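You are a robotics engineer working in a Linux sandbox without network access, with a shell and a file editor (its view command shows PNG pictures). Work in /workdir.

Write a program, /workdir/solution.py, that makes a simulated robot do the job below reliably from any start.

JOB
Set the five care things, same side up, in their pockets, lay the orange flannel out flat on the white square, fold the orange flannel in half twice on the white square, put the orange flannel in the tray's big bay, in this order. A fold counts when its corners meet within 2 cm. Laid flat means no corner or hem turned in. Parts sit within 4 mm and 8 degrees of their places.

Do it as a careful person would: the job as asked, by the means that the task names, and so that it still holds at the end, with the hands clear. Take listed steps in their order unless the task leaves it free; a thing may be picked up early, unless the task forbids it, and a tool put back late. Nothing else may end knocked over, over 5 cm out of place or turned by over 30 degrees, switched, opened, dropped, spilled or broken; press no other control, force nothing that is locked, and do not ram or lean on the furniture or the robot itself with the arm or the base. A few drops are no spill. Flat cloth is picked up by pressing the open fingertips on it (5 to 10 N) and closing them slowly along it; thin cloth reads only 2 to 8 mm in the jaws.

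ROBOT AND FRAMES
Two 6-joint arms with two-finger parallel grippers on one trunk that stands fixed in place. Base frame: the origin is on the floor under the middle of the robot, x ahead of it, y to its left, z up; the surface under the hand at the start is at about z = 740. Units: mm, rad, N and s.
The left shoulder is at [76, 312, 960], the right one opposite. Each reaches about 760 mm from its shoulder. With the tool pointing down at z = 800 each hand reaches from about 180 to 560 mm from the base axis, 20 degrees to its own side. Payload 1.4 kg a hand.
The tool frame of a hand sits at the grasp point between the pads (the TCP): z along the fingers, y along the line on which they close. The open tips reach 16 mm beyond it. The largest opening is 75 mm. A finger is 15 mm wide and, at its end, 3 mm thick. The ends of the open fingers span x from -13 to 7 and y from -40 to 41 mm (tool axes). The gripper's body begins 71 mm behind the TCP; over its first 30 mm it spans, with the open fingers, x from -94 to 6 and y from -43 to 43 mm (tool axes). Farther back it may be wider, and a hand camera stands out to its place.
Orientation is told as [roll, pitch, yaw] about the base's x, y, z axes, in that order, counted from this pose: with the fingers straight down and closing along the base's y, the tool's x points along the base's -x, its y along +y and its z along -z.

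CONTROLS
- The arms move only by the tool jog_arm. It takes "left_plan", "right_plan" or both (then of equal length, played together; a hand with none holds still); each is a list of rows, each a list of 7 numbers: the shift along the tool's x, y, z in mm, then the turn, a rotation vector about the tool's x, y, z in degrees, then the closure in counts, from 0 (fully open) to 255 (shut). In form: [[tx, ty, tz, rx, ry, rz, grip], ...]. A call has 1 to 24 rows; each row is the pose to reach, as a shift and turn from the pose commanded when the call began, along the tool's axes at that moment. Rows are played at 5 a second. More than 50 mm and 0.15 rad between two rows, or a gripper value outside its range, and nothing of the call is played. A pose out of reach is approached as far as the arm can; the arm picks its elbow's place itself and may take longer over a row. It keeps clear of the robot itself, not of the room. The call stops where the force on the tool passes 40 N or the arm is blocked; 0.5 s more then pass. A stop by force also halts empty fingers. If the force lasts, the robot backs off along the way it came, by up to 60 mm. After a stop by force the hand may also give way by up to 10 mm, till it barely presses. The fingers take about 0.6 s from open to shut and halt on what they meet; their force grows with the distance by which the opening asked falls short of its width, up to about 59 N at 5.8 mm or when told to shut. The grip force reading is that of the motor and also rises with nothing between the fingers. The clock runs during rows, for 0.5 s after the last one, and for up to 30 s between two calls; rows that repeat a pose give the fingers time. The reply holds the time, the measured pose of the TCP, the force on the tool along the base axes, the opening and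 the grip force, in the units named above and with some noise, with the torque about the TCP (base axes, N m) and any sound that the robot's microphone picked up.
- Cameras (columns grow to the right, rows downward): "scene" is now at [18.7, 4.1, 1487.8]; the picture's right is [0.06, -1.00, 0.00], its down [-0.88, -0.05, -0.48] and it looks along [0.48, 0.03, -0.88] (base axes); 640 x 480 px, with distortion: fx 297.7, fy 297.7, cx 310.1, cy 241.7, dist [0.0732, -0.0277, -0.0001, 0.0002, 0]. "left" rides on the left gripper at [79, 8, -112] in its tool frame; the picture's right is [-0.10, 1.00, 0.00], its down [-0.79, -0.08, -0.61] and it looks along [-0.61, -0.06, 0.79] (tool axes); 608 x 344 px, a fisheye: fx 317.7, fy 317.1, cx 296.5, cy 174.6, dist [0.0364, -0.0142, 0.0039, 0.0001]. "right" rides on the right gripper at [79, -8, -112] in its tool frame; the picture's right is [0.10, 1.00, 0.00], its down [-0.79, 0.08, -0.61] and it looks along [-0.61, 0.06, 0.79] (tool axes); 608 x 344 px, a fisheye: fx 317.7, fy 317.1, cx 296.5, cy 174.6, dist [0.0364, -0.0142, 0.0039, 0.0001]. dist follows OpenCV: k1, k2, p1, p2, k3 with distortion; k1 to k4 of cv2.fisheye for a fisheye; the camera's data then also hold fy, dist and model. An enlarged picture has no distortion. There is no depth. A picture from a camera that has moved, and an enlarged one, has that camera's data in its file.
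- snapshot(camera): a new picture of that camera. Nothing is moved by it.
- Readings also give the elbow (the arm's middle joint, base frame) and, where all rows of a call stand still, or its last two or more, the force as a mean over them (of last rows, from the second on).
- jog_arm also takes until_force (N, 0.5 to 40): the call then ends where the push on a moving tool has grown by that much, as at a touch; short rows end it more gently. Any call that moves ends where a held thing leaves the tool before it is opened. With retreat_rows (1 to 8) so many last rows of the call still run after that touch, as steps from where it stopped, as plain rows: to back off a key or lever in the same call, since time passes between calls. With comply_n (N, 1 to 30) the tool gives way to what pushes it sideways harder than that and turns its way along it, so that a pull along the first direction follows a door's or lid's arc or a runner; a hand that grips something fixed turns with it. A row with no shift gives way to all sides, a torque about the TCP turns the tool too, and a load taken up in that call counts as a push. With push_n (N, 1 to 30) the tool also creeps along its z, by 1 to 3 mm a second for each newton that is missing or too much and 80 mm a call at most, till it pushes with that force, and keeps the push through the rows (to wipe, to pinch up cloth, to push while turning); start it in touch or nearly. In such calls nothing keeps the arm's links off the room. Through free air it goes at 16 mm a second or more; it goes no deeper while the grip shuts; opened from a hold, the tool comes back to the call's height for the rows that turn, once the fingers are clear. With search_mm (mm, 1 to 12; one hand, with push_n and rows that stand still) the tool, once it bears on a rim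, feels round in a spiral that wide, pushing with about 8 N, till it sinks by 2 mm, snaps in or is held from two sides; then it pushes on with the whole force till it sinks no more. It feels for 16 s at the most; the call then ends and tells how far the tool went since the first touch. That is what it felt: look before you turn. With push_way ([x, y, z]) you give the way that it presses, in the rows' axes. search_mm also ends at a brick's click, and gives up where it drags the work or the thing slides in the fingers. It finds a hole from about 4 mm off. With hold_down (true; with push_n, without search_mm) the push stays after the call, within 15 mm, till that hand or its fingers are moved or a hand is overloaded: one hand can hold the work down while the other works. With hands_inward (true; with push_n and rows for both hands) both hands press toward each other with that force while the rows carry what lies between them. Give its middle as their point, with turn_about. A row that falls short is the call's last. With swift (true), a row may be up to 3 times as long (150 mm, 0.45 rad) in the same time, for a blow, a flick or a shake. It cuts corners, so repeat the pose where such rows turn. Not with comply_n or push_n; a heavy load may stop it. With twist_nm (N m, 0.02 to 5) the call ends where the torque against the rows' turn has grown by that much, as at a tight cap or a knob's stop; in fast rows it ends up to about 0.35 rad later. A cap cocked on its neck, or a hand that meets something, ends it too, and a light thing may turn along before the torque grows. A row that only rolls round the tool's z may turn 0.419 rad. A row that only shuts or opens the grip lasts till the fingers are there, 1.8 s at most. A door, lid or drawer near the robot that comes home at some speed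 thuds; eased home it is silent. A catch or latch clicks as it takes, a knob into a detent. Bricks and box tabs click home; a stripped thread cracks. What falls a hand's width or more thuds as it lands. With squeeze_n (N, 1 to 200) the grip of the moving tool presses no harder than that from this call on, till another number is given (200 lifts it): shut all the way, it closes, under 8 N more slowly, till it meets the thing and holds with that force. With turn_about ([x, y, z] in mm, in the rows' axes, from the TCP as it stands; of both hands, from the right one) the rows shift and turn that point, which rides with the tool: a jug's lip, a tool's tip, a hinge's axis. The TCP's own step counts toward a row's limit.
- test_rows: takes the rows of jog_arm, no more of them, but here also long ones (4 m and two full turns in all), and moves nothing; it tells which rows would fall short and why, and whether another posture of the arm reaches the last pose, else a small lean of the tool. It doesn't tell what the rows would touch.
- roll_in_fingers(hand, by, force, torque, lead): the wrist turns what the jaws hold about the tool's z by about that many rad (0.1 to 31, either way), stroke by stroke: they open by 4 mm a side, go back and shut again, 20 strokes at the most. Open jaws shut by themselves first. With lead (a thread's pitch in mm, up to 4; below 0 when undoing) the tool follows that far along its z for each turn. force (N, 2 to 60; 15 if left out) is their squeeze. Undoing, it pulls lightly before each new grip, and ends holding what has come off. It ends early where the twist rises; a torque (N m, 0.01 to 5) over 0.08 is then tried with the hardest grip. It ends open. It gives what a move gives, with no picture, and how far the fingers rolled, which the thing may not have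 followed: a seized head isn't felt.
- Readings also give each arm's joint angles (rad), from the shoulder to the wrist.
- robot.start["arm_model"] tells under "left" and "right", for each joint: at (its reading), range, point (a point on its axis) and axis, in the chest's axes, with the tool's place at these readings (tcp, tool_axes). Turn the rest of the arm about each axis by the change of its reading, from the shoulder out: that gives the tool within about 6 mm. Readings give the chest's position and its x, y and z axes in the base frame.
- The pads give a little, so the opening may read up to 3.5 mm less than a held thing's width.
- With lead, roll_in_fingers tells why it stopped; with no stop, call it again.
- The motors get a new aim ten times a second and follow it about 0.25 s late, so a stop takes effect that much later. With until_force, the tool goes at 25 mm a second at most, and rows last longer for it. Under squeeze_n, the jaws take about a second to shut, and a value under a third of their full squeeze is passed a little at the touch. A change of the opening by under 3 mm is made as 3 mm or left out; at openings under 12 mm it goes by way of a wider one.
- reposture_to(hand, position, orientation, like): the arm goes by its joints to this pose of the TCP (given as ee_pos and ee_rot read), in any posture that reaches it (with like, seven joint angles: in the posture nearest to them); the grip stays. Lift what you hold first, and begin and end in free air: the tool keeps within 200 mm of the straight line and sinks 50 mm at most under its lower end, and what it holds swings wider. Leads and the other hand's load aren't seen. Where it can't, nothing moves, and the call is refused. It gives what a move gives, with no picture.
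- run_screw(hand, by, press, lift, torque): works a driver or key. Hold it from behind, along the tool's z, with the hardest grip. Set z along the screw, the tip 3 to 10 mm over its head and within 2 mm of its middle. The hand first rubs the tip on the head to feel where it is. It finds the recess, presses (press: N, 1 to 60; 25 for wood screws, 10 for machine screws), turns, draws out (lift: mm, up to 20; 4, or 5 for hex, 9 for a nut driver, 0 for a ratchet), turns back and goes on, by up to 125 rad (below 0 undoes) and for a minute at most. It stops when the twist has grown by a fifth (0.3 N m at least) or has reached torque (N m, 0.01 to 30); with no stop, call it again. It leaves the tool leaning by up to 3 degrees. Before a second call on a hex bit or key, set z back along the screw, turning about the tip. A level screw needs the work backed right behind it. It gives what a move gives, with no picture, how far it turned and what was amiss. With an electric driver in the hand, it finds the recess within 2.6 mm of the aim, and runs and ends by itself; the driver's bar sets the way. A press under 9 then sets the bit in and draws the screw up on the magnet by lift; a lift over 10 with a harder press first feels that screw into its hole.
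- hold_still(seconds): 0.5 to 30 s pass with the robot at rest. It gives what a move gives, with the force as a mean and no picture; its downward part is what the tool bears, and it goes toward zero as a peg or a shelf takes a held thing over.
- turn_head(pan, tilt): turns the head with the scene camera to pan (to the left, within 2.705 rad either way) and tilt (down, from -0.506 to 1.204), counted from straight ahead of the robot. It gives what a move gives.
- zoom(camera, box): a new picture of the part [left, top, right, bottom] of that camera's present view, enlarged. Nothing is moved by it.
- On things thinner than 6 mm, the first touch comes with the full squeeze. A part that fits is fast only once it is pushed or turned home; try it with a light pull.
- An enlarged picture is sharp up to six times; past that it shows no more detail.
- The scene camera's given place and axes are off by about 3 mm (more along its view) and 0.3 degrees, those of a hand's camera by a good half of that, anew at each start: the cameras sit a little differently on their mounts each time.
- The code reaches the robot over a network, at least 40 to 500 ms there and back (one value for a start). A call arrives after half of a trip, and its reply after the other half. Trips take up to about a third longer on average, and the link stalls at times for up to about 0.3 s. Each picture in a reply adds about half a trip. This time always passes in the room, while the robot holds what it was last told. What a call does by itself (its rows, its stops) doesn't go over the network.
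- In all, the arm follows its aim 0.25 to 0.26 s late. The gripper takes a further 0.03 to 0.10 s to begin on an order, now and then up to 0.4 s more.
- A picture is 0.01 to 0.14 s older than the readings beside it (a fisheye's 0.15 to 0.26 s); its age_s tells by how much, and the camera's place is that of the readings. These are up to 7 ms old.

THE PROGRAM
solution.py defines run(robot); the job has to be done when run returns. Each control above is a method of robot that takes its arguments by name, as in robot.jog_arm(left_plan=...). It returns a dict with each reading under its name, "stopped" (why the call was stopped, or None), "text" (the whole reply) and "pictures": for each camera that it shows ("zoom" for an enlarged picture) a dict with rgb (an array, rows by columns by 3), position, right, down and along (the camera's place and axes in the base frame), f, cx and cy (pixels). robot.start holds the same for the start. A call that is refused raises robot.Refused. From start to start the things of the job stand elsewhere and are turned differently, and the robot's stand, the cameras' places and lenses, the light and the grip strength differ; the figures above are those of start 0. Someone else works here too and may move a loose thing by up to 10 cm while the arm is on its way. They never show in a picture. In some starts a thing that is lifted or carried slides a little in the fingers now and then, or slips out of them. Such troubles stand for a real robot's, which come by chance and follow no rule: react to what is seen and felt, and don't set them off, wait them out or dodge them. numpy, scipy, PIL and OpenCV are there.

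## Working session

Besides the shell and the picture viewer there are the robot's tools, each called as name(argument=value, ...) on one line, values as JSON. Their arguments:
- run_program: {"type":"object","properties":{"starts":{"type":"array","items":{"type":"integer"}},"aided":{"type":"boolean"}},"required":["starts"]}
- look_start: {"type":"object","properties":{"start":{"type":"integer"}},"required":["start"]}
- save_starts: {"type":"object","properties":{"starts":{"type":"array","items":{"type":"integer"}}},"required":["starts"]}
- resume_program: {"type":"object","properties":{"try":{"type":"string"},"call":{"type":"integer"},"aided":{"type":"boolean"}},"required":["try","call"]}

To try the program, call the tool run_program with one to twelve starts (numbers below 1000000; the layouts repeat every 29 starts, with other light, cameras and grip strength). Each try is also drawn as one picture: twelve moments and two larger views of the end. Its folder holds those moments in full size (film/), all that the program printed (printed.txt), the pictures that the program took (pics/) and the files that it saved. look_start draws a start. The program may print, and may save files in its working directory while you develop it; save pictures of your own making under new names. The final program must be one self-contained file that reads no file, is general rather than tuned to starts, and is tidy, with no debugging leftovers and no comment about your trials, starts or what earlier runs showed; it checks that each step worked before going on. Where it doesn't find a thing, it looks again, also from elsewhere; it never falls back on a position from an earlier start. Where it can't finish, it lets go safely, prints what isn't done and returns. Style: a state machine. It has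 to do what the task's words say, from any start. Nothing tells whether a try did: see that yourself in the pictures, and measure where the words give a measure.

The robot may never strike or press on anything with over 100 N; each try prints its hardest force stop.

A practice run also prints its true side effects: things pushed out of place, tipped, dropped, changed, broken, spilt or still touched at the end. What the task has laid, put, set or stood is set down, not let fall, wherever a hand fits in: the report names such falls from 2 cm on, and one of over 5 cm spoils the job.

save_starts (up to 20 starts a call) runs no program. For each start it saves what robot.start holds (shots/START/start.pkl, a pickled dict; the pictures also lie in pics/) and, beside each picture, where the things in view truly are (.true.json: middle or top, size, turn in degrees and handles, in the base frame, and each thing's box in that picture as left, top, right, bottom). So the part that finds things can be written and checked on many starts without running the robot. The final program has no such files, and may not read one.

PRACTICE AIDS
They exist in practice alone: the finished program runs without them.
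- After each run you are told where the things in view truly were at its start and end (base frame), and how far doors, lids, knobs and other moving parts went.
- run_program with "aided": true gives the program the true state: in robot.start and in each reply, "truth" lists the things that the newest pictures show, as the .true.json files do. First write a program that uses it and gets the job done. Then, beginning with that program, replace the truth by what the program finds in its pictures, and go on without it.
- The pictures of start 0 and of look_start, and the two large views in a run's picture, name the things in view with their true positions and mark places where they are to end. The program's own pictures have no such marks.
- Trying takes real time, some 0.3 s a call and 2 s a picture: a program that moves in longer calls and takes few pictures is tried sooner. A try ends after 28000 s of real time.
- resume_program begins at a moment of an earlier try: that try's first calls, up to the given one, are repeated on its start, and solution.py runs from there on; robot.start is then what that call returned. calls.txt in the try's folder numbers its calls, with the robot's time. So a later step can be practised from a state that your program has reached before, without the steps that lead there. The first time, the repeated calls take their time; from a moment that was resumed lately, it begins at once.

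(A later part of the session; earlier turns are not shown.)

View /workdir/v/all0.png

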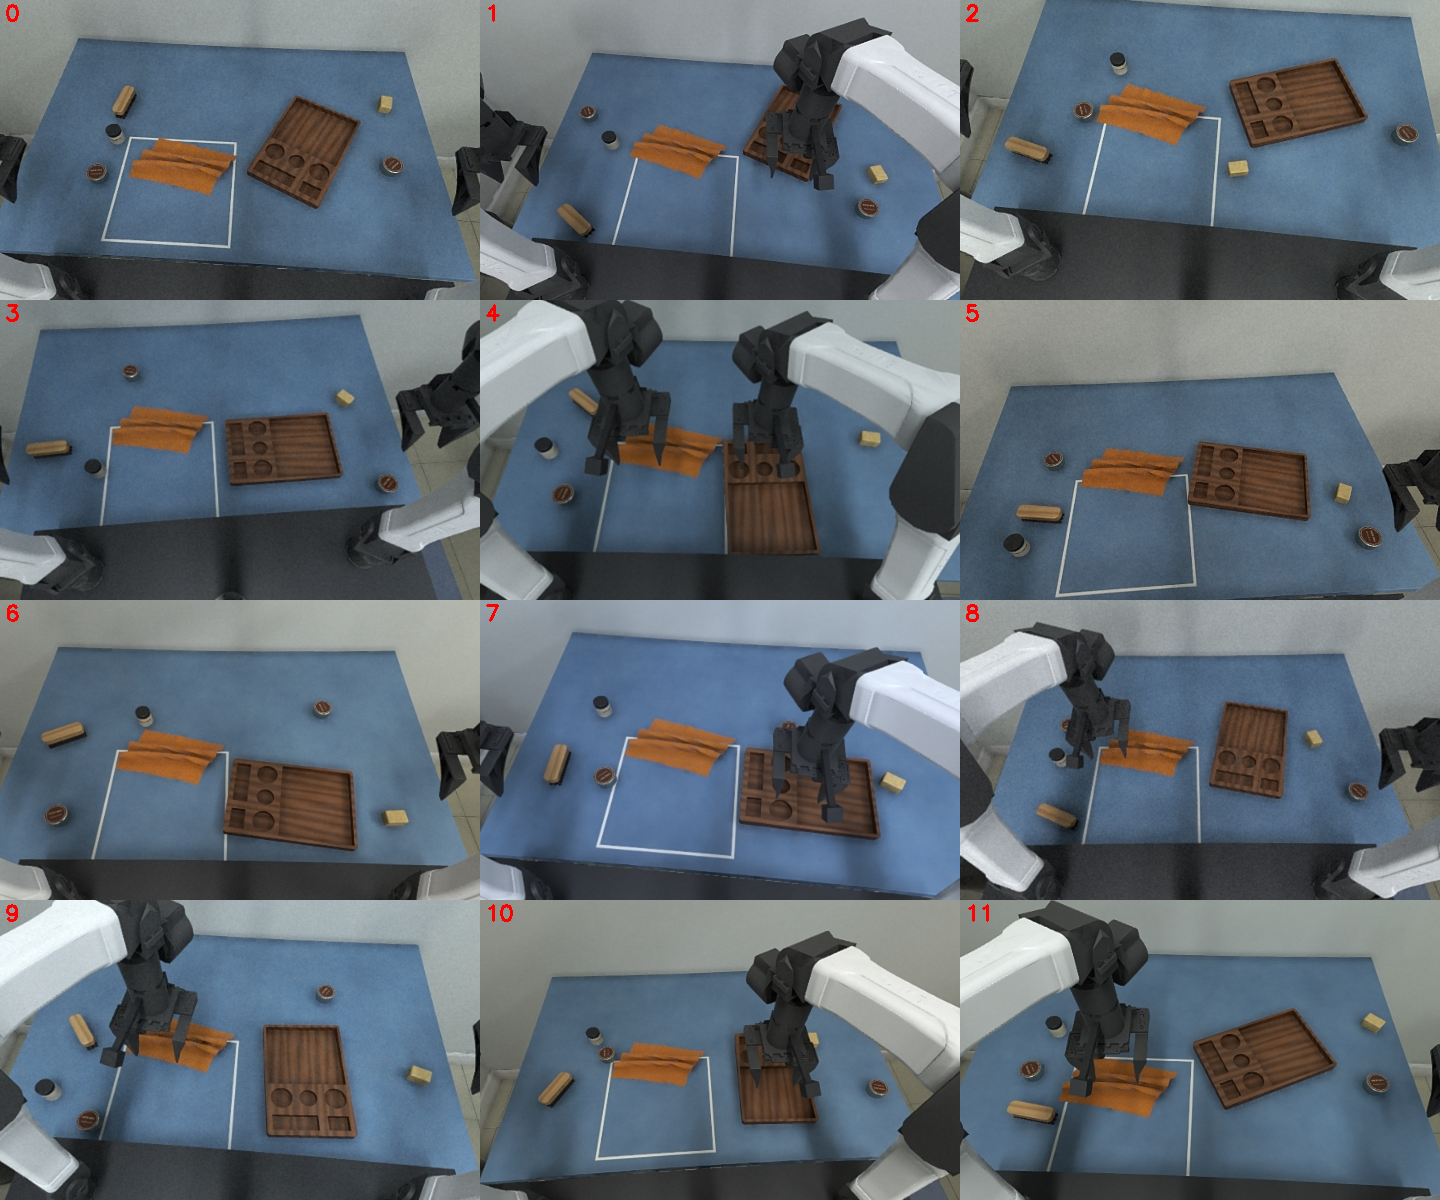

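View /workdir/v/all1.png

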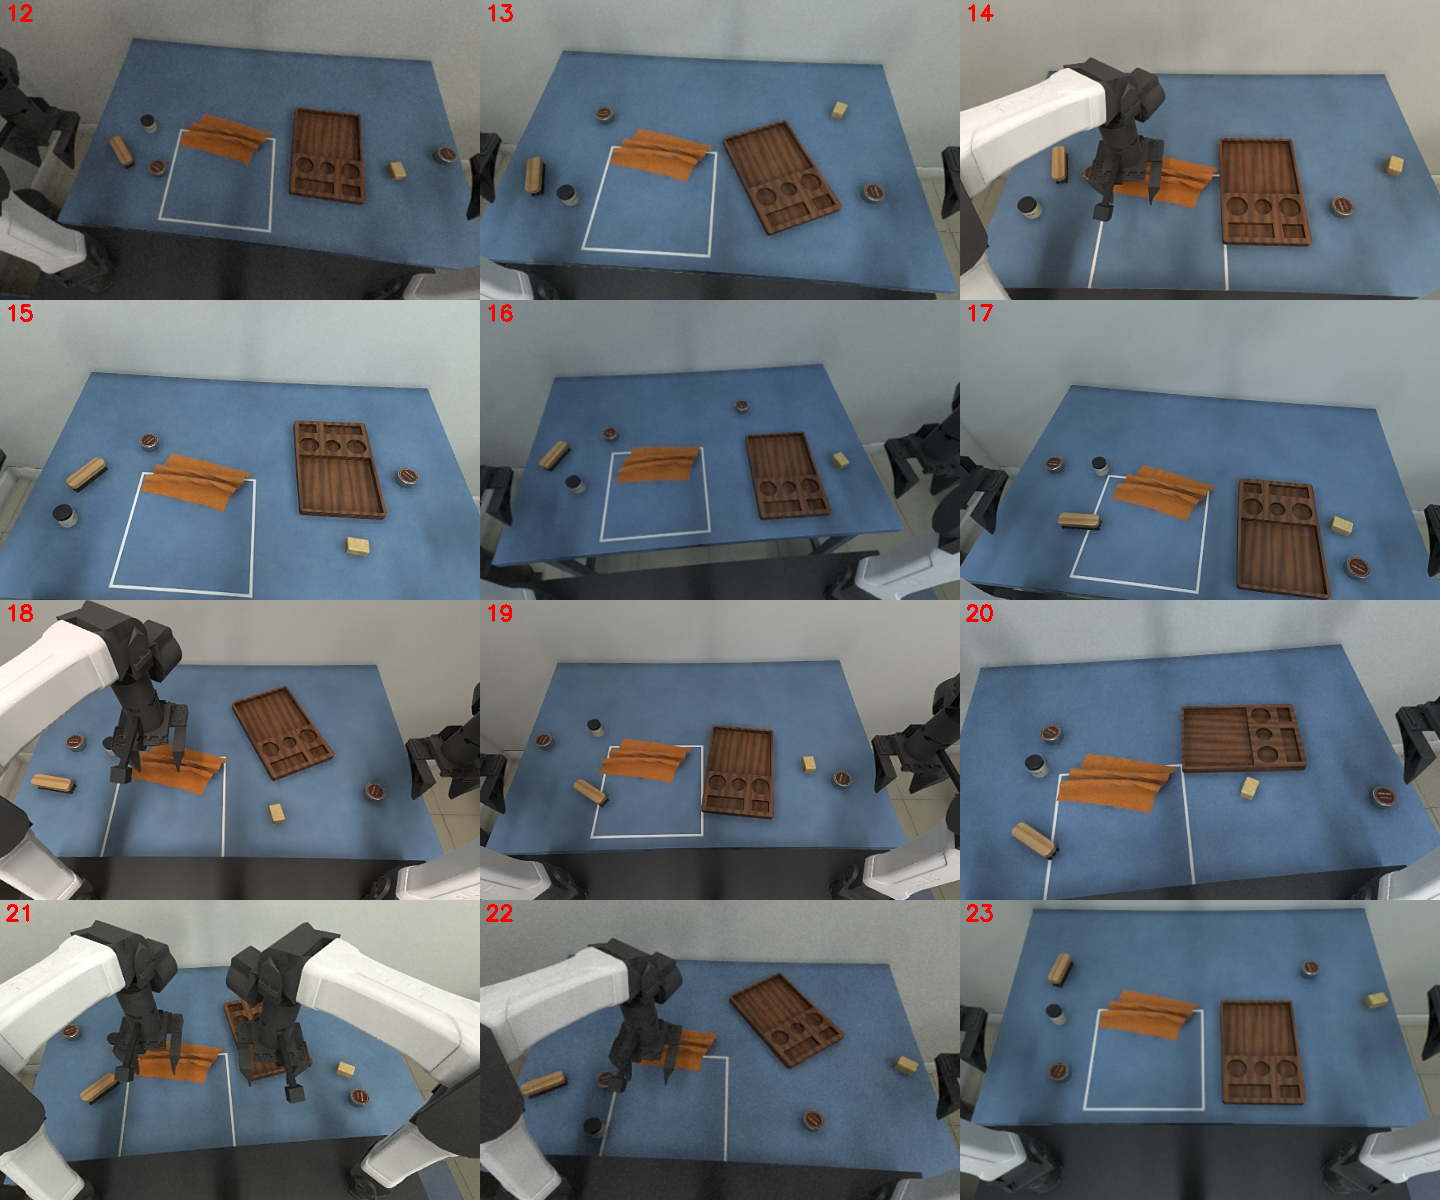

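look_start(start=22)

```text
time_s: 0.0
left_ee_pos: [305.7, 139.2, 958.9]
left_ee_rot: [0.002, -0.01, -0.011]
left_contact_force: [-0.1, -0.1, -0.4]
left_ft_torque: [0.0, 0.01, -0.01]
left_opening: 75.1
left_grasp_force: 0.1
left_joint angles: [0.51, 0.222, 0.0, 1.662, 1.251, 1.576, 0.501]
left_elbow: [128.1, 262.0, 1218.0]
right_ee_pos: [253.2, -473.6, 958.7]
right_ee_rot: [0.0, 0.011, -0.01]
right_contact_force: [-0.8, -0.1, -0.2]
right_ft_torque: [0.02, 0.0, 0.04]
right_opening: 75.1
right_grasp_force: 0.1
right_joint angles: [-0.63, 0.096, 0.0, 1.812, 1.243, 1.576, -0.62]
right_elbow: [96.9, -327.1, 1222.9]
chest position: [-0.2, 0.0, 959.9]
chest axes: [[1.0, -0.0004, 0.0], [0.0004, 1.0, 0.0], [0.0, 0.0, 1.0]]
head pan, tilt: [0.044, 1.075]
pictures: runs/003_start22/pics/000_scene.png, runs/003_start22/pics/000_right.png, runs/003_start22/pics/000_left.png
```

```bash
cd /workdir; cat > solution.py <<'EOF'
import numpy as np, pickle, time
def run(robot):
    log=[]
    def call(name,**k):
        t=time.time()
        r=getattr(robot,name)(**k)
        print(name,k if 'plan' not in str(k) else '', 'real',round(time.time()-t,2), list(r.get('pictures',{}).keys()))
        print(r['text'])
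        log.append((name,k,r))
        return r
    print([a for a in dir(robot) if not a.startswith('_')])
    r=call('zoom',camera='scene',box=[320,150,480,270])
    print({a:(b.shape if a=='rgb' else b) for a,b in r['pictures']['zoom'].items()})
    print(r.keys())
    call('zoom',camera='scene',box=[160,135,320,255])
    call('zoom',camera='scene',box=[400,145,507,225])
    call('zoom',camera='scene',box=[100,90,560,350])
    r=call('zoom',camera='right',box=[250,160,350,250])
    print({a:(b.shape if a=='rgb' else b) for a,b in r['pictures']['zoom'].items()})
    call('jog_arm',right_plan=[[-40*i,50*i*0.5,0,0,0,0,0] for i in range(1,5)])
    call('hold_still',seconds=0.5)
    call('test_rows',right_plan=[[-400,0,100,0,0,0,0]])
    call('snapshot',camera='right')
    call('zoom',camera='right',box=[0,0,608,344])
    call('turn_head',pan=-0.5,tilt=0.9)
    pickle.dump(log,open('log.pkl','wb'))
EOF
```

```text
(no output)
```

run_program(starts=[0], aided=true)

```text
start 0: the program ran to its end; ended at 6 s after 11 calls; force stops 0; side effects: none; picture: runs/004_start0/film.png
truly, at the start (base frame, mm): wooden care tray middle [550.0, -190.0, 751.0], turned 153.0 degrees; small wax tin middle [418.0, 399.0, 753.0], turned -83.0 degrees; crepe eraser middle [727.0, -449.0, 754.0], turned 77.0 degrees; small wax tin middle [494.0, -426.0, 753.0], turned 133.0 degrees; cream jar middle [551.0, 378.0, 764.0], turned -99.0 degrees; welt brush middle [682.0, 381.0, 758.0], turned 80.0 degrees; orange flannel middle [468.0, 167.0, 749.0], its own corners [[376.0, 80.0, 741.0], [512.0, 12.0, 743.0], [565.0, 255.0, 741.0], [421.0, 317.0, 741.0]], 57% lying open; white square top [397.0, 180.0, 740.0], turned -90.0 degrees; tray's big bay top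 [609.0, -220.0, 745.0], turned 153.0 degrees
truly, at the end (base frame, mm): wooden care tray middle [550.0, -190.0, 751.0], turned 153.0 degrees; small wax tin middle [418.0, 399.0, 753.0], turned -83.0 degrees; crepe eraser middle [727.0, -449.0, 754.0], turned 77.0 degrees; small wax tin middle [494.0, -426.0, 753.0], turned 133.0 degrees; cream jar middle [551.0, 378.0, 764.0], turned -99.0 degrees; welt brush middle [682.0, 381.0, 758.0], turned 80.0 degrees; orange flannel middle [468.0, 167.0, 749.0], its own corners [[376.0, 80.0, 741.0], [512.0, 12.0, 743.0], [565.0, 255.0, 741.0], [421.0, 317.0, 741.0]], 57% lying open; white square top [397.0, 180.0, 740.0], turned -90.0 degrees; tray's big bay top [609.0, -220.0, 745.0], turned 153.0 degrees
323.8, 1223.0]
right_ee_pos: [434.7, -355.1, 956.7]
right_ee_rot: [-0.003, -0.019, 0.012]
right_contact_force: [-0.7, 0.7, -1.0]
right_ft_torque: [-0.01, -0.01, 0.0]
right_opening: 75.0
right_grasp_force: 0.1
right_joint angles: [-0.129, 0.585, 0.0, 1.157, 1.381, 1.573, -0.141]
right_elbow: [224.1, -321.2, 1180.0]
right joints allow a turn about the tool's z of: [2.269, -1.92]
chest position: [-0.1, 0.2, 959.9]
chest axes: [[1.0, 0.0001, 0.0], [-0.0001, 1.0, 0.0], [0.0, 0.0, 1.0]]
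head pan, tilt: [0.063, 1.073]
hold_still {'seconds': 0.5} real 0.59 []
time_s: 4.1
left_ee_pos: [252.4, 470.7, 957.9]
left_ee_rot: [0.003, 0.002, 0.009]
left_contact_force: [0.7, -0.5, 0.8]
left_mean force: [-0.17, -0.09, 0.15]
left_ft_torque: [0.01, -0.02, -0.02]
left_opening: 75.0
left_grasp_force: 0.1
left_joint angles: [-0.625, 0.079, 0.0, 1.831, 1.23, 1.574, -0.616]
left_elbow: [93.1, 323.8, 1223.0]
right_ee_pos: [430.6, -353.4, 957.5]
right_ee_rot: [-0.002, 0.002, 0.0]
right_contact_force: [-3.1, 0.7, -0.6]
right_mean force: [-2.98, 0.41, -0.79]
right_ft_torque: [0.02, -0.01, 0.01]
right_opening: 75.0
right_grasp_force: 0.1
right_joint angles: [-0.127, 0.588, 0.0, 1.15, 1.403, 1.573, -0.127]
right_elbow: [225.1, -321.1, 1180.0]
chest position: [-0.1, 0.2, 959.9]
chest axes: [[1.0, 0.0, 0.0], [0.0, 1.0, 0.0], [0.0, 0.0, 1.0]]
head pan, tilt: [0.063, 1.073]
test_rows  real 0.18 []
right hand would fall short: row 1 (row 1: joint 4 at its end (1 is at the shoulder); short by 363.0 mm and 0.0 rad; no clear posture reaches the last pose from here)
snapshot {'camera': 'right'} real 0.89 ['right']
taken
zoom {'camera': 'right', 'box': [0, 0, 608, 344]} real 0.85 ['zoom']
0.60 times; it has an f, cx and cy of its own
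turn_head {'pan': -0.5, 'tilt': 0.9} real 1.19 []
time_s: 6.3
left_ee_pos: [252.4, 470.7, 957.9]
left_ee_rot: [0.003, 0.002, 0.009]
left_contact_force: [0.2, -0.2, 0.5]
left_ft_torque: [-0.01, 0.02, -0.01]
left_opening: 75.0
left_grasp_force: 0.0
left_joint angles: [-0.625, 0.079, 0.0, 1.831, 1.23, 1.574, -0.616]
left_elbow: [93.1, 323.8, 1223.0]
right_ee_pos: [430.7, -353.4, 957.5]
right_ee_rot: [-0.002, 0.002, 0.0]
right_contact_force: [-3.4, -0.1, -0.3]
right_ft_torque: [0.03, -0.03, 0.06]
right_opening: 75.0
right_grasp_force: 0.0
right_joint angles: [-0.127, 0.588, 0.0, 1.15, 1.403, 1.573, -0.127]
right_elbow: [225.1, -321.1, 1180.0]
chest position: [-0.1, 0.2, 959.9]
chest axes: [[1.0, 0.0, 0.0], [0.0, 1.0, 0.0], [0.0, 0.0, 1.0]]
head pan, tilt: [-0.501, 0.901]
```

```bash
cd /workdir; ls -R runs/004_start0; cat runs/004_start0/calls.txt; head -c 3500 runs/004_start0/printed.txt
```

```text
runs/004_start0:
calls.txt
film
film.png
log.pkl
pics
printed.txt
solution.py

runs/004_start0/film:
00_0s.png
01_0s.png
02_0s.png
03_6s.png
04_6s.png
05_6s.png
06_6s.png
07_6s.png
08_6s.png
09_6s.png
10_6s.png
11_6s.png

runs/004_start0/pics:
000_left.json
000_left.png
000_right.json
000_right.png
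000_scene.json
000_scene.png
001_zoom.json
001_zoom.png
002_zoom.json
002_zoom.png
003_zoom.json
003_zoom.png
004_zoom.json
004_zoom.png
005_zoom.json
005_zoom.png
009_right.json
009_right.png
010_zoom.json
010_zoom.png
1 0.1 s zoom
2 0.4 s zoom
3 0.7 s zoom
4 1.0 s zoom
5 1.3 s zoom
6 2.9 s jog_arm
7 4.1 s hold_still
8 4.2 s test_rows
9 4.4 s snapshot
10 4.7 s zoom
11 6.3 s turn_head
['Refused', 'start']
zoom {'camera': 'scene', 'box': [320, 150, 480, 270]} real 0.76 ['zoom']
4.02 times; it has an f, cx and cy of its own
{'position': array([  18.7,    4.1, 1487.8]), 'right': array([ 0.0621, -0.9981,  0.    ]), 'down': array([-0.8775, -0.0546, -0.4765]), 'along': array([ 0.4755,  0.0296, -0.8792]), 'f': 1197.0, 'cx': -34.4, 'cy': 366.1, 'age_s': 0.065, 'rgb': (480, 640, 3)}
dict_keys(['stopped', 'text', '4.02 times; it has an f, cx and cy of its own', 'truth', 'pictures'])
zoom {'camera': 'scene', 'box': [160, 135, 320, 255]} real 0.59 ['zoom']
4.03 times; it has an f, cx and cy of its own
zoom {'camera': 'scene', 'box': [400, 145, 507, 225]} real 0.65 ['zoom']
6.06 times; it has an f, cx and cy of its own
zoom {'camera': 'scene', 'box': [100, 90, 560, 350]} real 0.71 ['zoom']
1.44 times; it has an f, cx and cy of its own
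zoom {'camera': 'right', 'box': [250, 160, 350, 250]} real 0.91 ['zoom']
5.93 times; it has an f, cx and cy of its own
{'position': array([ 190.7, -458.5, 1071.5]), 'right': array([-0.0861,  0.9963, -0.0033]), 'down': array([0.7926, 0.0705, 0.6056]), 'along': array([ 0.6037,  0.0496, -0.7957]), 'f': 1884.9, 'cx': 281.9, 'cy': 117.7, 'age_s': 0.211, 'rgb': (608, 608, 3)}
jog_arm  real 0.76 []
time_s: 2.9
left_ee_pos: [252.4, 470.8, 957.9]
left_ee_rot: [0.003, 0.002, 0.009]
left_contact_force: [-0.3, 0.3, 0.8]
left_ft_torque: [0.03, -0.02, 0.03]
left_opening: 75.0
left_grasp_force: 0.0
left_joint angles: [-0.625, 0.079, 0.0, 1.831, 1.23, 1.574, -0.616]
left_elbow: [93.1, 323.8, 1223.0]
right_ee_pos: [434.7, -355.1, 956.7]
right_ee_rot: [-0.003, -0.019, 0.012]
right_contact_force: [-0.7, 0.7, -1.0]
right_ft_torque: [-0.01, -0.01, 0.0]
right_opening: 75.0
right_grasp_force: 0.1
right_joint angles: [-0.129, 0.585, 0.0, 1.157, 1.381, 1.573, -0.141]
right_elbow: [224.1, -321.2, 1180.0]
right joints allow a turn about the tool's z of: [2.269, -1.92]
chest position: [-0.1, 0.2, 959.9]
chest axes: [[1.0, 0.0001, 0.0], [-0.0001, 1.0, 0.0], [0.0, 0.0, 1.0]]
head pan, tilt: [0.063, 1.073]
hold_still {'seconds': 0.5} real 0.59 []
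time_s: 4.1
left_ee_pos: [252.4, 470.7, 957.9]
left_ee_rot: [0.003, 0.002, 0.009]
left_contact_force: [0.7, -0.5, 0.8]
left_mean force: [-0.17, -0.09, 0.15]
left_ft_torque: [0.01, -0.02, -0.02]
left_opening: 75.0
left_grasp_force: 0.1
left_joint angles: [-0.625, 0.079, 0.0, 1.831, 1.23, 1.574, -0.616]
left_elbow: [93.1, 323.8, 1223.0]
right_ee_pos: [430.6, -353.4, 957.5]
right_ee_rot: [-0.002, 0.002, 0.0]
right_contact_force: [-3.1, 0.7, -0.6]
right_mean force: [-2.98, 0.41, -0.79]
right_ft_torque: [0.02, -0.01, 0.01]
right_opening: 75.0
right_grasp_force: 0.1
right_joint angles: [-0.127, 0.588, 0.0, 1.15, 1.403, 1.573, -0.127]
right_elbow: [225.1, -321.1, 1180.0]
chest position: [-0.1, 0.2, 959.9]
chest axes: [[1.0, 0.0, 0.0], [0.0, 1.0, 0.0], [0.0, 0.0, 1.0]]
head pan, tilt: [0.063, 1.073]
test_rows  real 0.18 []
right hand would fall short: row 1 (row 1: joint 4 at its end (1 is at the shoulder); short by 363.0 mm and 0.0 rad; no clear posture reaches the last pose from here)
snapshot {'camera': 'right'} real 0.89 ['right']
taken
zoom {'camera': 'right', 'box': [0, 0, 608, 344]} real 0.85 ['zoom']
0.60 times; it has an f, cx and cy of its own
turn_head {'pan': -0.5, 'tilt': 0.9} real 1.19 []
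time_s: 6.3
left_ee_pos: [252.4, 470.7, 957.9]
left_ee_rot: [0.003, 0.002, 0.009]
left_contact_force: [0.2, -0.2, 0.5]
left_ft_torque: [-0.01, 0.02, -0.01]
left_opening: 75.0
left_grasp_force: 0.0
```

View /workdir/runs/004_start0/pics/001_zoom.png

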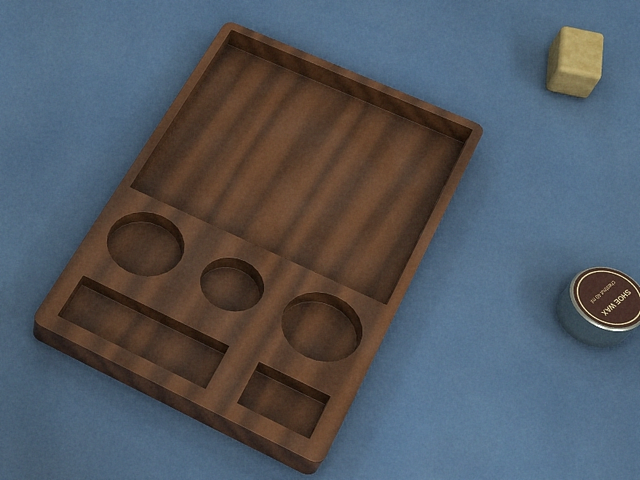

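View /workdir/runs/004_start0/pics/002_zoom.png

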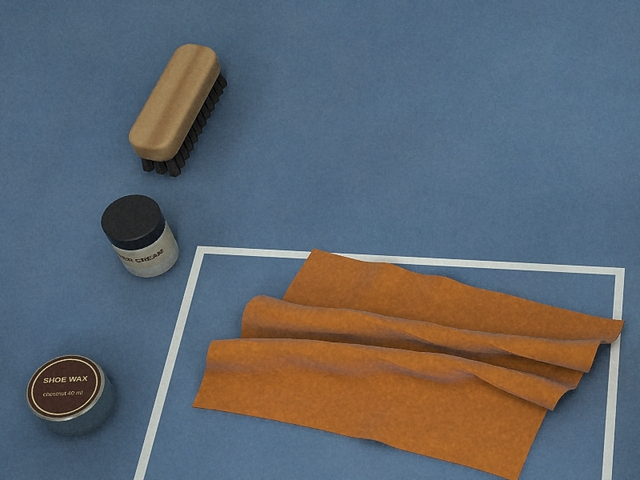

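View /workdir/runs/004_start0/pics/009_right.png

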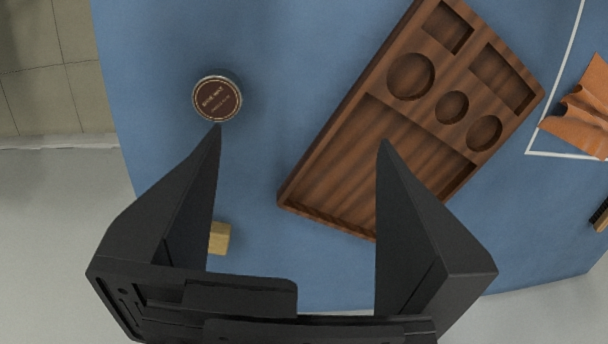

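View /workdir/runs/004_start0/film.png

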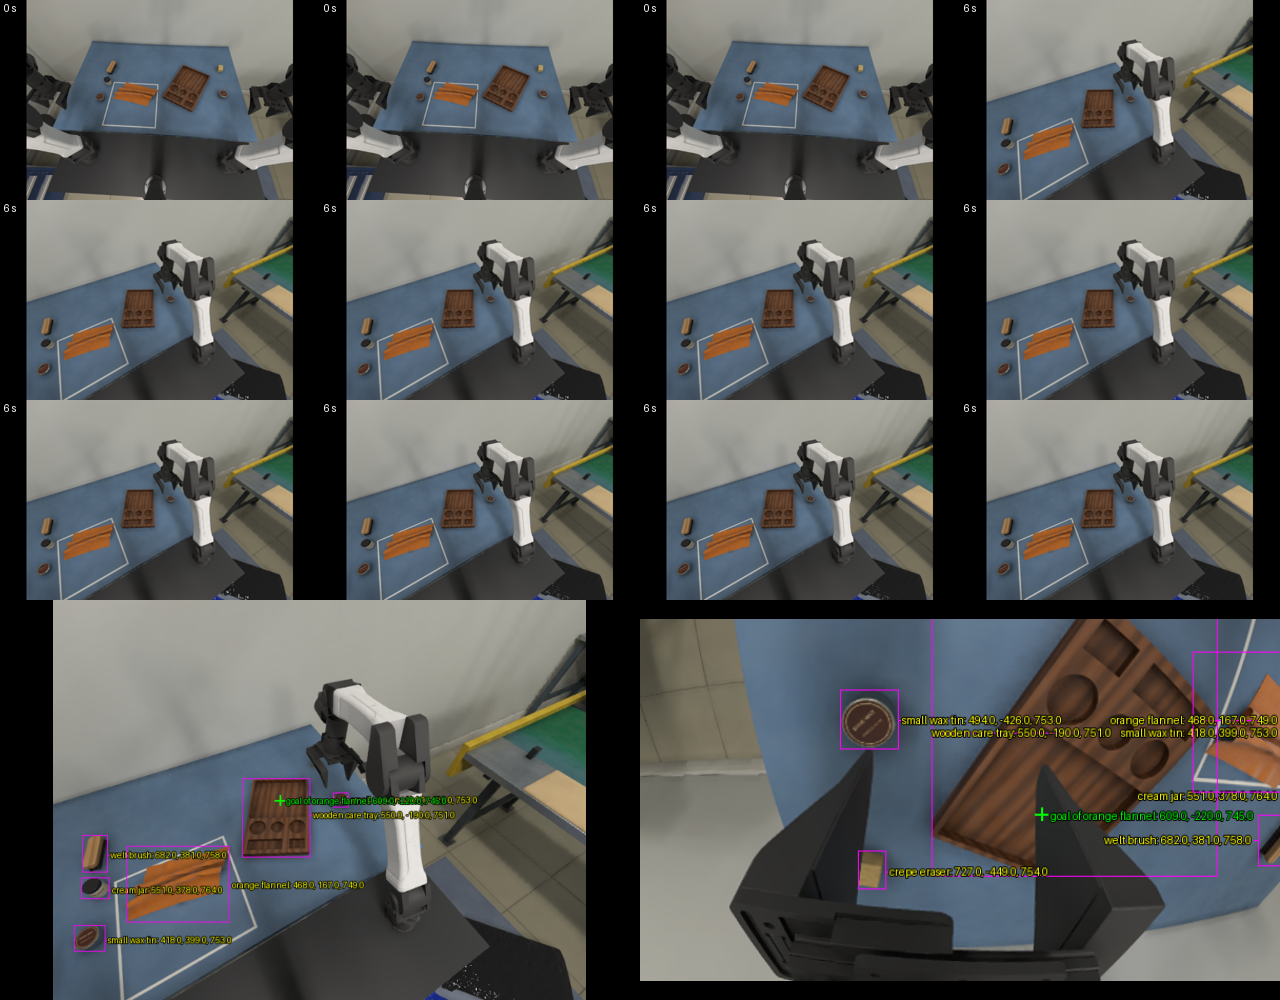

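```bash
cd /workdir; mkdir -p src dev; cat > src/a_geom.py <<'EOF'
import math
import time

import cv2
import numpy as np
from scipy import ndimage
from scipy.optimize import least_squares
from scipy.spatial.transform import Rotation

TABLE = 740.0
UP = np.array([0.0, 0.0, 1.0])
TOOL_DOWN = np.diag([-1.0, 1.0, -1.0])


def unit(v):
    v = np.asarray(v, float)
    return v / max(np.linalg.norm(v), 1e-9)


def rot(vector):
    return cv2.Rodrigues(np.asarray(vector, float))[0]


def rotvec(matrix):
    return Rotation.from_matrix(matrix).as_rotvec()


def rot_z(angle):
    c, s = math.cos(angle), math.sin(angle)
    return np.array([[c, -s, 0.0], [s, c, 0.0], [0.0, 0.0, 1.0]])


def pose(R, p):
    T = np.eye(4)
    T[:3, :3], T[:3, 3] = R, p
    return T


def inverse(T):
    return pose(T[:3, :3].T, -T[:3, :3].T @ T[:3, 3])


def apply(T, points):
    return np.asarray(points, float) @ T[:3, :3].T + T[:3, 3]


def wrap(angle, period=2 * math.pi):
    return (angle + period / 2) % period - period / 2


class View:
    """A picture with its camera: T takes camera axes (right, down, along) to the base frame."""

    def __init__(self, picture, T=None):
        self.picture = picture
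        self.rgb = np.ascontiguousarray(picture["rgb"])
        self.f = np.array([picture["f"], picture.get("fy", picture["f"])], float)
        self.c = np.array([picture["cx"], picture["cy"]], float)
        self.model = picture.get("model")
        self.dist = np.asarray(picture.get("dist", []), float)
        if T is None:
            u, _, vt = np.linalg.svd(np.array([picture["right"], picture["down"], picture["along"]], float).T)
            T = pose(u @ vt, picture["position"])
        self.T = T

    def project(self, points, T=None):
        T = self.T if T is None else T
        q = (np.asarray(points, float) - T[:3, 3]) @ T[:3, :3]
        if self.model == "fisheye":
            r = np.maximum(np.hypot(q[..., 0], q[..., 1]), 1e-9)
            a = np.minimum(np.arctan2(r, q[..., 2]), 1.6)
            k, s = self.dist, a * a
            n = q[..., :2] * (a * (1 + s * (k[0] + s * (k[1] + s * (k[2] + s * k[3])))) / r)[..., None]
        else:
            n = q[..., :2] / np.maximum(q[..., 2:], 1e-3)
            if self.model == "radial":
                k, s = self.dist, np.minimum((n * n).sum(-1), 2.2)
                x, y = n[..., 0], n[..., 1]
                g = 1 + s * (k[0] + s * (k[1] + s * k[4]))
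                n = np.stack([x * g + 2 * k[2] * x * y + k[3] * (s + 2 * x * x),
                              y * g + k[2] * (s + 2 * y * y) + 2 * k[3] * x * y], -1)
        return n * self.f + self.c

    def rays(self, pixels):
        n = (np.asarray(pixels, float) - self.c) / self.f
        r = np.maximum(np.linalg.norm(n, axis=-1), 1e-9)
        k, a = self.dist, r.copy()
        if self.model == "fisheye":
            for _ in range(8):
                s = a * a
                a = r / (1 + s * (k[0] + s * (k[1] + s * (k[2] + s * k[3]))))
            d = np.concatenate([n * (np.sin(a) / r)[..., None], np.cos(a)[..., None]], -1)
        else:
            if self.model == "radial":
                for _ in range(8):
                    s = a * a
                    a = r / (1 + s * (k[0] + s * (k[1] + s * k[4])))
            d = np.concatenate([n * (a / r)[..., None], np.ones_like(r)[..., None]], -1)
        return d @ self.T[:3, :3].T

    def on_plane(self, pixels, z):
        d = self.rays(pixels)
        return self.T[:3, 3] + d * ((z - self.T[2, 3]) / np.minimum(d[..., 2:], -1e-6))

    def inside(self, pixels, margin=2):
        h, w = self.rgb.shape[:2]
        return ((pixels[..., 0] >= margin) & (pixels[..., 0] <= w - 1 - margin)
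                & (pixels[..., 1] >= margin) & (pixels[..., 1] <= h - 1 - margin))
EOF
cat > dev/util.py <<'EOF'
import glob,json,pickle,sys,os
src=''.join(open(f).read()+'\n\n' for f in sorted(glob.glob('/workdir/src/[a-y]_*.py')))
exec(compile(src,'/workdir/_all.py','exec'))
open('/workdir/_all.py','w').write(src)
def loadpic(path):
    d=json.load(open(path+'.json'))
    d['rgb']=cv2.imread(path+'.png')[...,::-1].copy()
    return d
def save(name,rgb):
    cv2.imwrite('/workdir/v/'+name+'.png',np.ascontiguousarray(rgb[...,::-1]) if rgb.ndim==3 else rgb)
def ortho(view,c,yaw,w,h,z,s):
    u,v=np.meshgrid((np.arange(int(w*s))+.5)/s-w/2,-((np.arange(int(h*s))+.5)/s-h/2))
    P=np.stack([u,v,0*u],-1)@rot_z(yaw).T+[c[0],c[1],z]
    px=view.project(P).astype(np.float32)
    return cv2.remap(view.rgb,px[...,0],px[...,1],cv2.INTER_CUBIC)
def grid(ims,n,size=None):
    if size: ims=[cv2.resize(i,size,interpolation=cv2.INTER_AREA) for i in ims]
    ims=list(ims)
    while len(ims)%n: ims.append(ims[0]*0)
    return np.vstack([np.hstack(ims[i:i+n]) for i in range(0,len(ims),n)])
EOF
cat > dev/t1.py <<'EOF'
from util import *
v=View(loadpic('/workdir/runs/004_start0/pics/001_zoom'))
o=ortho(v,(550,-190),np.radians(153),360,250,762,4)
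o=np.clip(o.astype(float)*1.8,0,255).astype(np.uint8)
for x in range(-180,180,20):
    cv2.line(o,((x+180)*4,0),((x+180)*4,15),(255,255,0)); cv2.putText(o,str(x),((x+180)*4,28),0,.4,(255,255,0))
save('o',o)
EOF
cd dev; python3 t1.py
```

```text
(no output)
```

View /workdir/v/o.png

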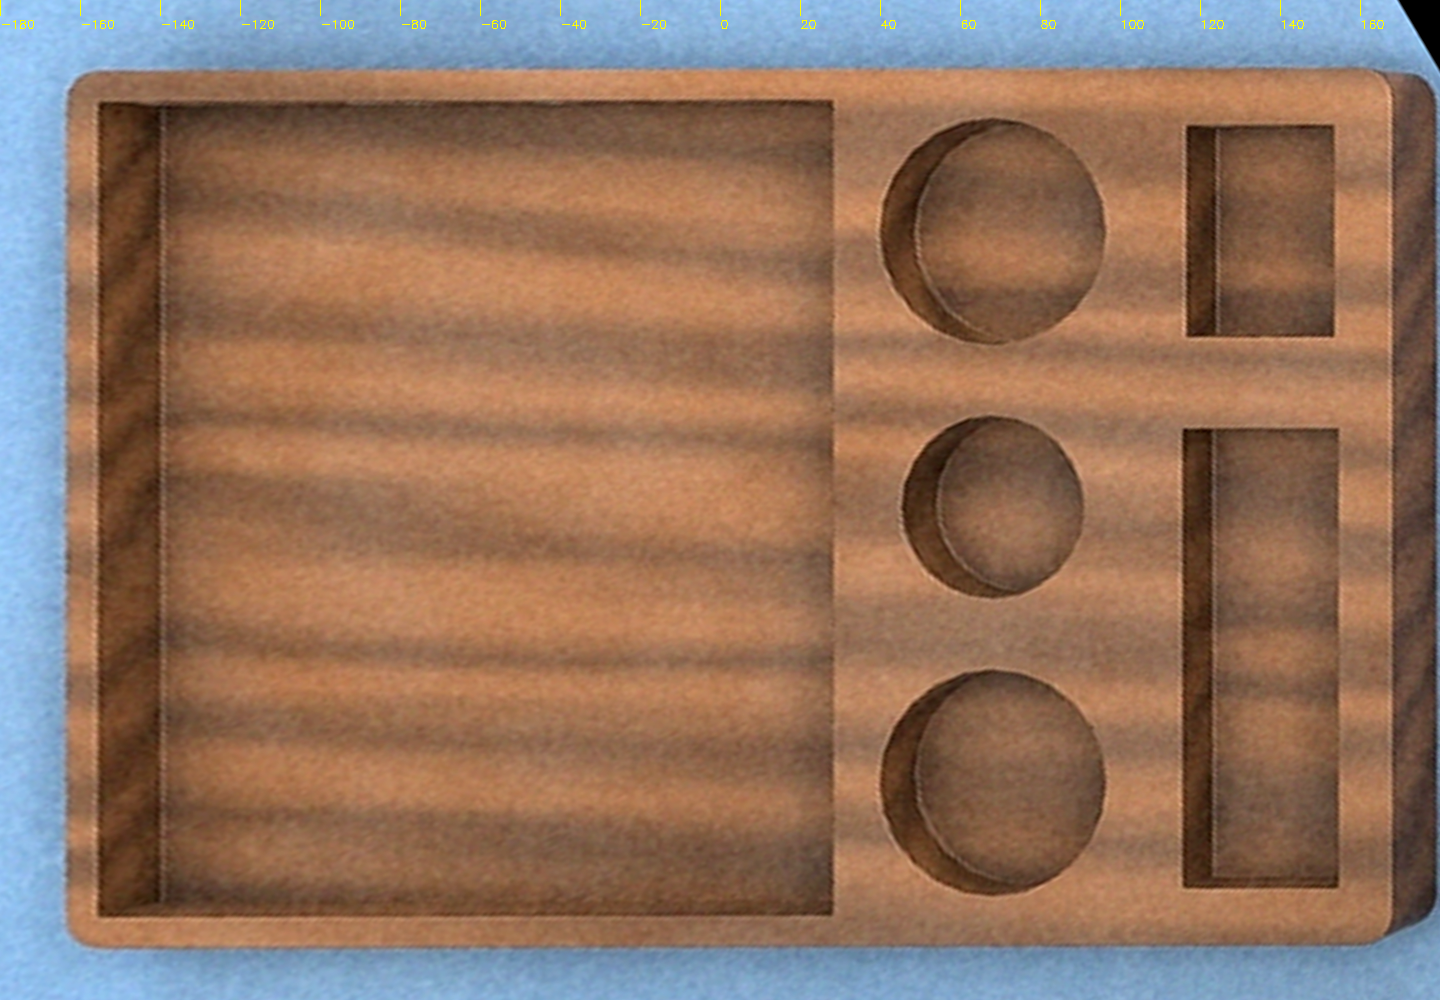

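```bash
cd /workdir; cat > dev/t2.py <<'EOF'
from util import *
PK={'tinA':(66,69),'jar':(66,0),'tinB':(66,-69),'eraser':(133,69.4),'brush':(133,-37.4),'bay':(-66,0)}
for s in range(29):
    t=json.load(open(f'/workdir/shots/{s}/pics/000_scene.true.json'))['things']
    tr=t[0]; c=np.array(tr['centre'][:2]); yaw=np.radians(tr['yaw'])
    out=f'{s:2d} '
    for k,p in PK.items():
        w=c+rot_z(yaw)[:2,:2]@p
        d=w-[60,-300]
        out+=f'{k}:{np.hypot(*d):3.0f}'
        if k in('brush',):
            out+=f'/{np.degrees(wrap(yaw+np.pi/2-np.arctan2(d[1],d[0]),np.pi)):3.0f}'
        out+=' '
    out+='| '
    for th in t[1:6]:
        w=np.array(th['centre'][:2]); d=w-[60,300*np.sign(w[1])]
        out+=f"{th['name'].split()[-1][:3]}:{np.hypot(*d):3.0f}"
        if 'brush' in th['name'] or 'eraser' in th['name']:
            out+=f"/{np.degrees(wrap(np.radians(th['yaw'])+np.pi/2-np.arctan2(d[1],d[0]),np.pi)):3.0f}"
        out+=' '
    print(out)
EOF
cd dev; python3 t2.py
```

```text
 0 tinA:407 jar:453 tinB:504 eraser:357 brush:439/ 35 bay:555 | tin:371 era:683/ -0 tin:452 jar:497 bru:627/-17 
 1 tinA:487 jar:524 tinB:567 eraser:430 brush:497/ 46 bay:636 | tin:593 era:442/ 36 tin:317 jar:462 bru:210/ 26 
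 2 tinA:442 jar:510 tinB:579 eraser:438 brush:545/ -1 bay:542 | tin:425 era:359/ 66 tin:486 jar:594 bru:331/ 45 
 3 tinA:318 jar:377 tinB:439 eraser:359 brush:444/-33 bay:336 | tin:654 era:511/ 53 tin:256 jar:301 bru:423/ 65 
 4 tinA:426 jar:396 tinB:376 eraser:485 brush:448/ 76 bay:277 | tin:288 era:488/-83 tin:540 jar:443 bru:585/ 40 
 5 tinA:447 jar:505 tinB:566 eraser:488 brush:573/-34 bay:453 | tin:569 era:428/ -7 tin:317 jar:314 bru:390/ 72 
 6 tinA:318 jar:365 tinB:418 eraser:372 brush:438/-46 bay:291 | tin:280 era:268/-62 tin:604 jar:561 bru:526/-86 
 7 tinA:337 jar:398 tinB:462 eraser:374 brush:462/-30 bay:363 | tin:355 era:426/ 79 tin:570 jar:592 bru:407/-19 
 8 tinA:368 jar:395 tinB:432 eraser:305 brush:359/ 52 bay:516 | tin:532 era:482/ 28 tin:341 jar:409 bru:215/ 48 
 9 tinA:285 jar:301 tinB:331 eraser:219 brush:258/ 57 bay:428 | tin:187 era:406/-86 tin:638 jar:313 bru:462/ 16 
10 tinA:496 jar:480 tinB:474 eraser:561 brush:542/ 85 bay:351 | tin:518 era:546/  8 tin:414 jar:594 bru:415/-47 
11 tinA:407 jar:476 tinB:545 eraser:410 brush:516/ -5 bay:499 | tin:417 era:621/ 67 tin:414 jar:546 bru:288/ 58 
12 tinA:389 jar:396 tinB:414 eraser:322 brush:340/ 71 bay:526 | tin:334 era:440/ 32 tin:574 jar:495 bru:390/ 23 
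13 tinA:403 jar:388 tinB:385 eraser:340 brush:318/-87 bay:519 | tin:618 era:688/-20 tin:397 jar:331 bru:430/-14 
14 tinA:342 jar:358 tinB:386 eraser:276 brush:312/ 61 bay:485 | tin:436 era:549/  4 tin:357 jar:347 bru:472/  3 
15 tinA:636 jar:629 tinB:630 eraser:703 brush:696/-89 bay:497 | tin:604 era:310/ 82 tin:550 jar:364 bru:488/-50 
16 tinA:352 jar:346 tinB:353 eraser:287 brush:282/ 82 bay:478 | tin:626 era:484/ 41 tin:737 jar:423 bru:567/-45 
17 tinA:467 jar:445 tinB:434 eraser:530 brush:504/ 82 bay:319 | tin:554 era:407/ 78 tin:295 jar:519 bru:327/ 82 
18 tinA:525 jar:508 tinB:500 eraser:462 brush:436/-82 bay:638 | tin:527 era:301/-21 tin:342 jar:477 bru:401/ 47 
19 tinA:350 jar:389 tinB:435 eraser:293 brush:366/ 41 bay:499 | tin:573 era:410/  7 tin:369 jar:571 bru:317/ 45 
20 tinA:585 jar:516 tinB:448 eraser:582 brush:475/  0 bay:549 | tin:575 era:365/-47 tin:364 jar:468 bru:263/ 47 
21 tinA:605 jar:598 tinB:599 eraser:671 brush:665/-89 bay:466 | tin:598 era:362/ 77 tin:272 jar:511 bru:345/-60 
22 tinA:594 jar:557 tinB:527 eraser:541 brush:481/-61 bay:676 | tin:344 era:501/ 86 tin:248 jar:197 bru:369/ 88 
23 tinA:290 jar:308 tinB:338 eraser:224 brush:265/ 56 bay:433 | tin:284 era:581/-50 tin:647 jar:475 bru:648/-24 
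24 tinA:592 jar:543 tinB:499 eraser:640 brush:572/ 54 bay:456 | tin:471 era:337/ 34 tin:566 jar:320 bru:662/ 26 
25 tinA:481 jar:456 tinB:440 eraser:542 brush:511/ 79 bay:332 | tin:356 era:385/ 43 tin:372 jar:449 bru:579/-75 
26 tinA:541 jar:515 tinB:496 eraser:602 brush:568/ 76 bay:393 | tin:407 era:564/-56 tin:451 jar:320 bru:601/ 17 
27 tinA:534 jar:465 tinB:396 eraser:534 brush:428/  5 bay:492 | tin:602 era:260/ 10 tin:366 jar:582 bru:436/-85 
28 tinA:534 jar:552 tinB:578 eraser:469 brush:504/ 65 bay:678 | tin:367 era:372/ 88 tin:197 jar:487 bru:474/  9 
```

```bash
cd /workdir; cat > src/b_kin.py <<'EOF'
class Kinematics:
    """One arm's chain of six turning joints, in the base frame."""

    def __init__(self, start, side):
        model = start["arm_model"][side]
        self.used = [i for i, axis in enumerate(model["axis"]) if np.linalg.norm(axis) > 0.5]
        u, _, vt = np.linalg.svd(np.array(start["chest axes"], float).T)
        chest = pose(u @ vt, start["chest position"])
        self.at = np.array(model["at"])[self.used]
        self.range = np.array(model["range"])[self.used]
        self.points = apply(chest, np.array(model["point"])[self.used])
        self.axes = np.array([unit(a) for a in np.array(model["axis"])[self.used]]) @ chest[:3, :3].T
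        u, _, vt = np.linalg.svd(np.array(model["tool_axes"], float).T)
        self.home = chest @ pose(u @ vt, model["tcp"])
        self.foot = self.points[0, :2]

    def chain(self, q):
        """The tool's pose, and each joint's point and axis, at the joint angles q."""
        T, points, axes = np.eye(4), [], []
        for angle, point, axis in zip(q - self.at, self.points, self.axes):
            points.append(apply(T, point))
            axes.append(T[:3, :3] @ axis)
            R = rot(axis * angle)
            T = T @ pose(R, point - R @ point)
        return T @ self.home, np.array(points), np.array(axes)

    def forward(self, q):
        return self.chain(q)[0]

    def jacobian(self, q):
        T, points, axes = self.chain(q)
        return T, np.hstack([np.cross(axes, T[:3, 3] - points), axes]).T

    def solve(self, goal, q=None):
        """Joint angles that reach the pose, or None."""
        low, high = self.range[:, 0] + 0.03, self.range[:, 1] - 0.03
        low[2] = 0.30
        if q is None:
            d = goal[:2, 3] - self.foot
            q = np.array([math.atan2(d[1], d[0]) * self.axes[0, 2], 0.7, 1.3, 1.0, 1.57, 0.0])
        weight = np.array([1, 1, 1, 200, 200, 200.0])
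        for _ in range(40):
            T, J = self.jacobian(q)
            e = np.concatenate([goal[:3, 3] - T[:3, 3], rotvec(goal[:3, :3] @ T[:3, :3].T)]) * weight
            if np.linalg.norm(e) < 0.05:
                return q
            J = J * weight[:, None]
            step = np.linalg.solve(J.T @ J + 10 * np.eye(6), J.T @ e)
            new = np.clip(q + step * min(1.0, 0.5 / np.abs(step).max()), low, high)
            if np.abs(new - q).max() < 1e-4:
                break
            q = new
        return q if np.linalg.norm(e) < 0.5 else None


def reading_pose(reply, side):
    R = Rotation.from_euler("xyz", reply[side + "_ee_rot"]).as_matrix() @ TOOL_DOWN
    return pose(R, reply[side + "_ee_pos"])


def tool_axes(yaw, tilt=0.0, lean=0.0):
    """Fingers down, turned by yaw, then pointed forward by tilt and to the left by lean."""
    return rot_z(yaw) @ rot([lean, 0, 0]) @ rot([0, -tilt, 0]) @ TOOL_DOWN
EOF
cat > dev/exp_head.py <<'EOF'
import pickle
class Rig:
    def __init__(s,robot):
        s.robot=robot; s.last=robot.start; s.log=[]
        s.kin={h:Kinematics(robot.start,h) for h in('left','right')}
        s.cmd={h:reading_pose(robot.start,h) for h in s.kin}
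        s.grip={h:0 for h in s.kin}
    def call(s,name,**k):
        r=getattr(s.robot,name)(**k)
        if 'left_ee_pos' in r: s.last=r
        s.log.append((name,k,{a:b for a,b in r.items()},{h:s.cmd[h].copy() for h in s.cmd}))
        return r
    def move(s,h,goal,grip=None,step=40,hold=0,**k):
        c=s.cmd[h]; D=inverse(c)@goal; w=rotvec(D[:3,:3]); d=D[:3,3]
        n=int(max(1,np.ceil(np.linalg.norm(d)/step),np.ceil(np.linalg.norm(w)/0.13)))
        if grip is not None: s.grip[h]=grip
        if n+hold>24:
            s.move(h,c@pose(rot(w/2),d/2),step=step); return s.move(h,goal,step=step,hold=hold,**k)
        rows=[[*(d*min(1,i/n)),*np.degrees(w*min(1,i/n)),s.grip[h]] for i in range(1,n+1+hold)]
        s.cmd[h]=goal
        r=s.call('jog_arm',**{h+'_plan':[[float(x) for x in r] for r in rows]},**k)
        return r
    def err(s,h):
        T=reading_pose(s.last,h); c=s.cmd[h]
        return np.round(T[:3,3]-c[:3,3],1),np.round(np.degrees(rotvec(T[:3,:3]@c[:3,:3].T)),2)
EOF
cat > dev/mk.sh <<'EOF'
#!/bin/bash
cd /workdir; (for f in src/[a-y]_*.py; do cat $f; echo; echo; done; for f in "$@"; do cat $f; echo; done) > solution.py
python3 -m py_compile solution.py
EOF
chmod +x dev/mk.sh
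cat > dev/e2.py <<'EOF'
def run(robot):
    g=Rig(robot); th={t['name']:t for t in robot.start['truth']['things']} if isinstance(robot.start['truth'],dict) else {t['name']:t for t in robot.start['truth']}
    tray=np.array(th['wooden care tray']['centre'])
    rng=np.random.default_rng(1)
    h='right'; n=0
    while n<40:
        yaw=rng.uniform(-1.3,1.9); tilt=rng.uniform(-0.1,0.7); lean=rng.uniform(-.15,.15)
        R=tool_axes(yaw,tilt,lean)
        p=tray+[rng.uniform(-130,80),rng.uniform(-90,90),rng.uniform(70,190)]
        p=p-rot_z(yaw)@[(p[2]-760)*0.8,0,0]
        T=pose(R,p); q=g.kin[h].solve(T)
        if q is None or p[0]<280: continue
        n+=1
        r=g.move(h,T); e1=g.err(h)
        r=g.call('hold_still',seconds=0.6); e2=g.err(h)
        qq=np.array(r[h+'_joint angles'])[g.kin[h].used]
        F=g.kin[h].forward(qq); Tm=reading_pose(r,h)
        print(n,r['stopped'],e1,e2,np.round(qq-q,3),np.round(F[:3,3]-Tm[:3,3],1),np.round(np.degrees(rotvec(F[:3,:3]@Tm[:3,:3].T)),2))
        g.call('snapshot',camera=h)
    pickle.dump((robot.start,g.log),open('log.pkl','wb'))
EOF
dev/mk.sh dev/exp_head.py dev/e2.py
```

```text
(no output)
```

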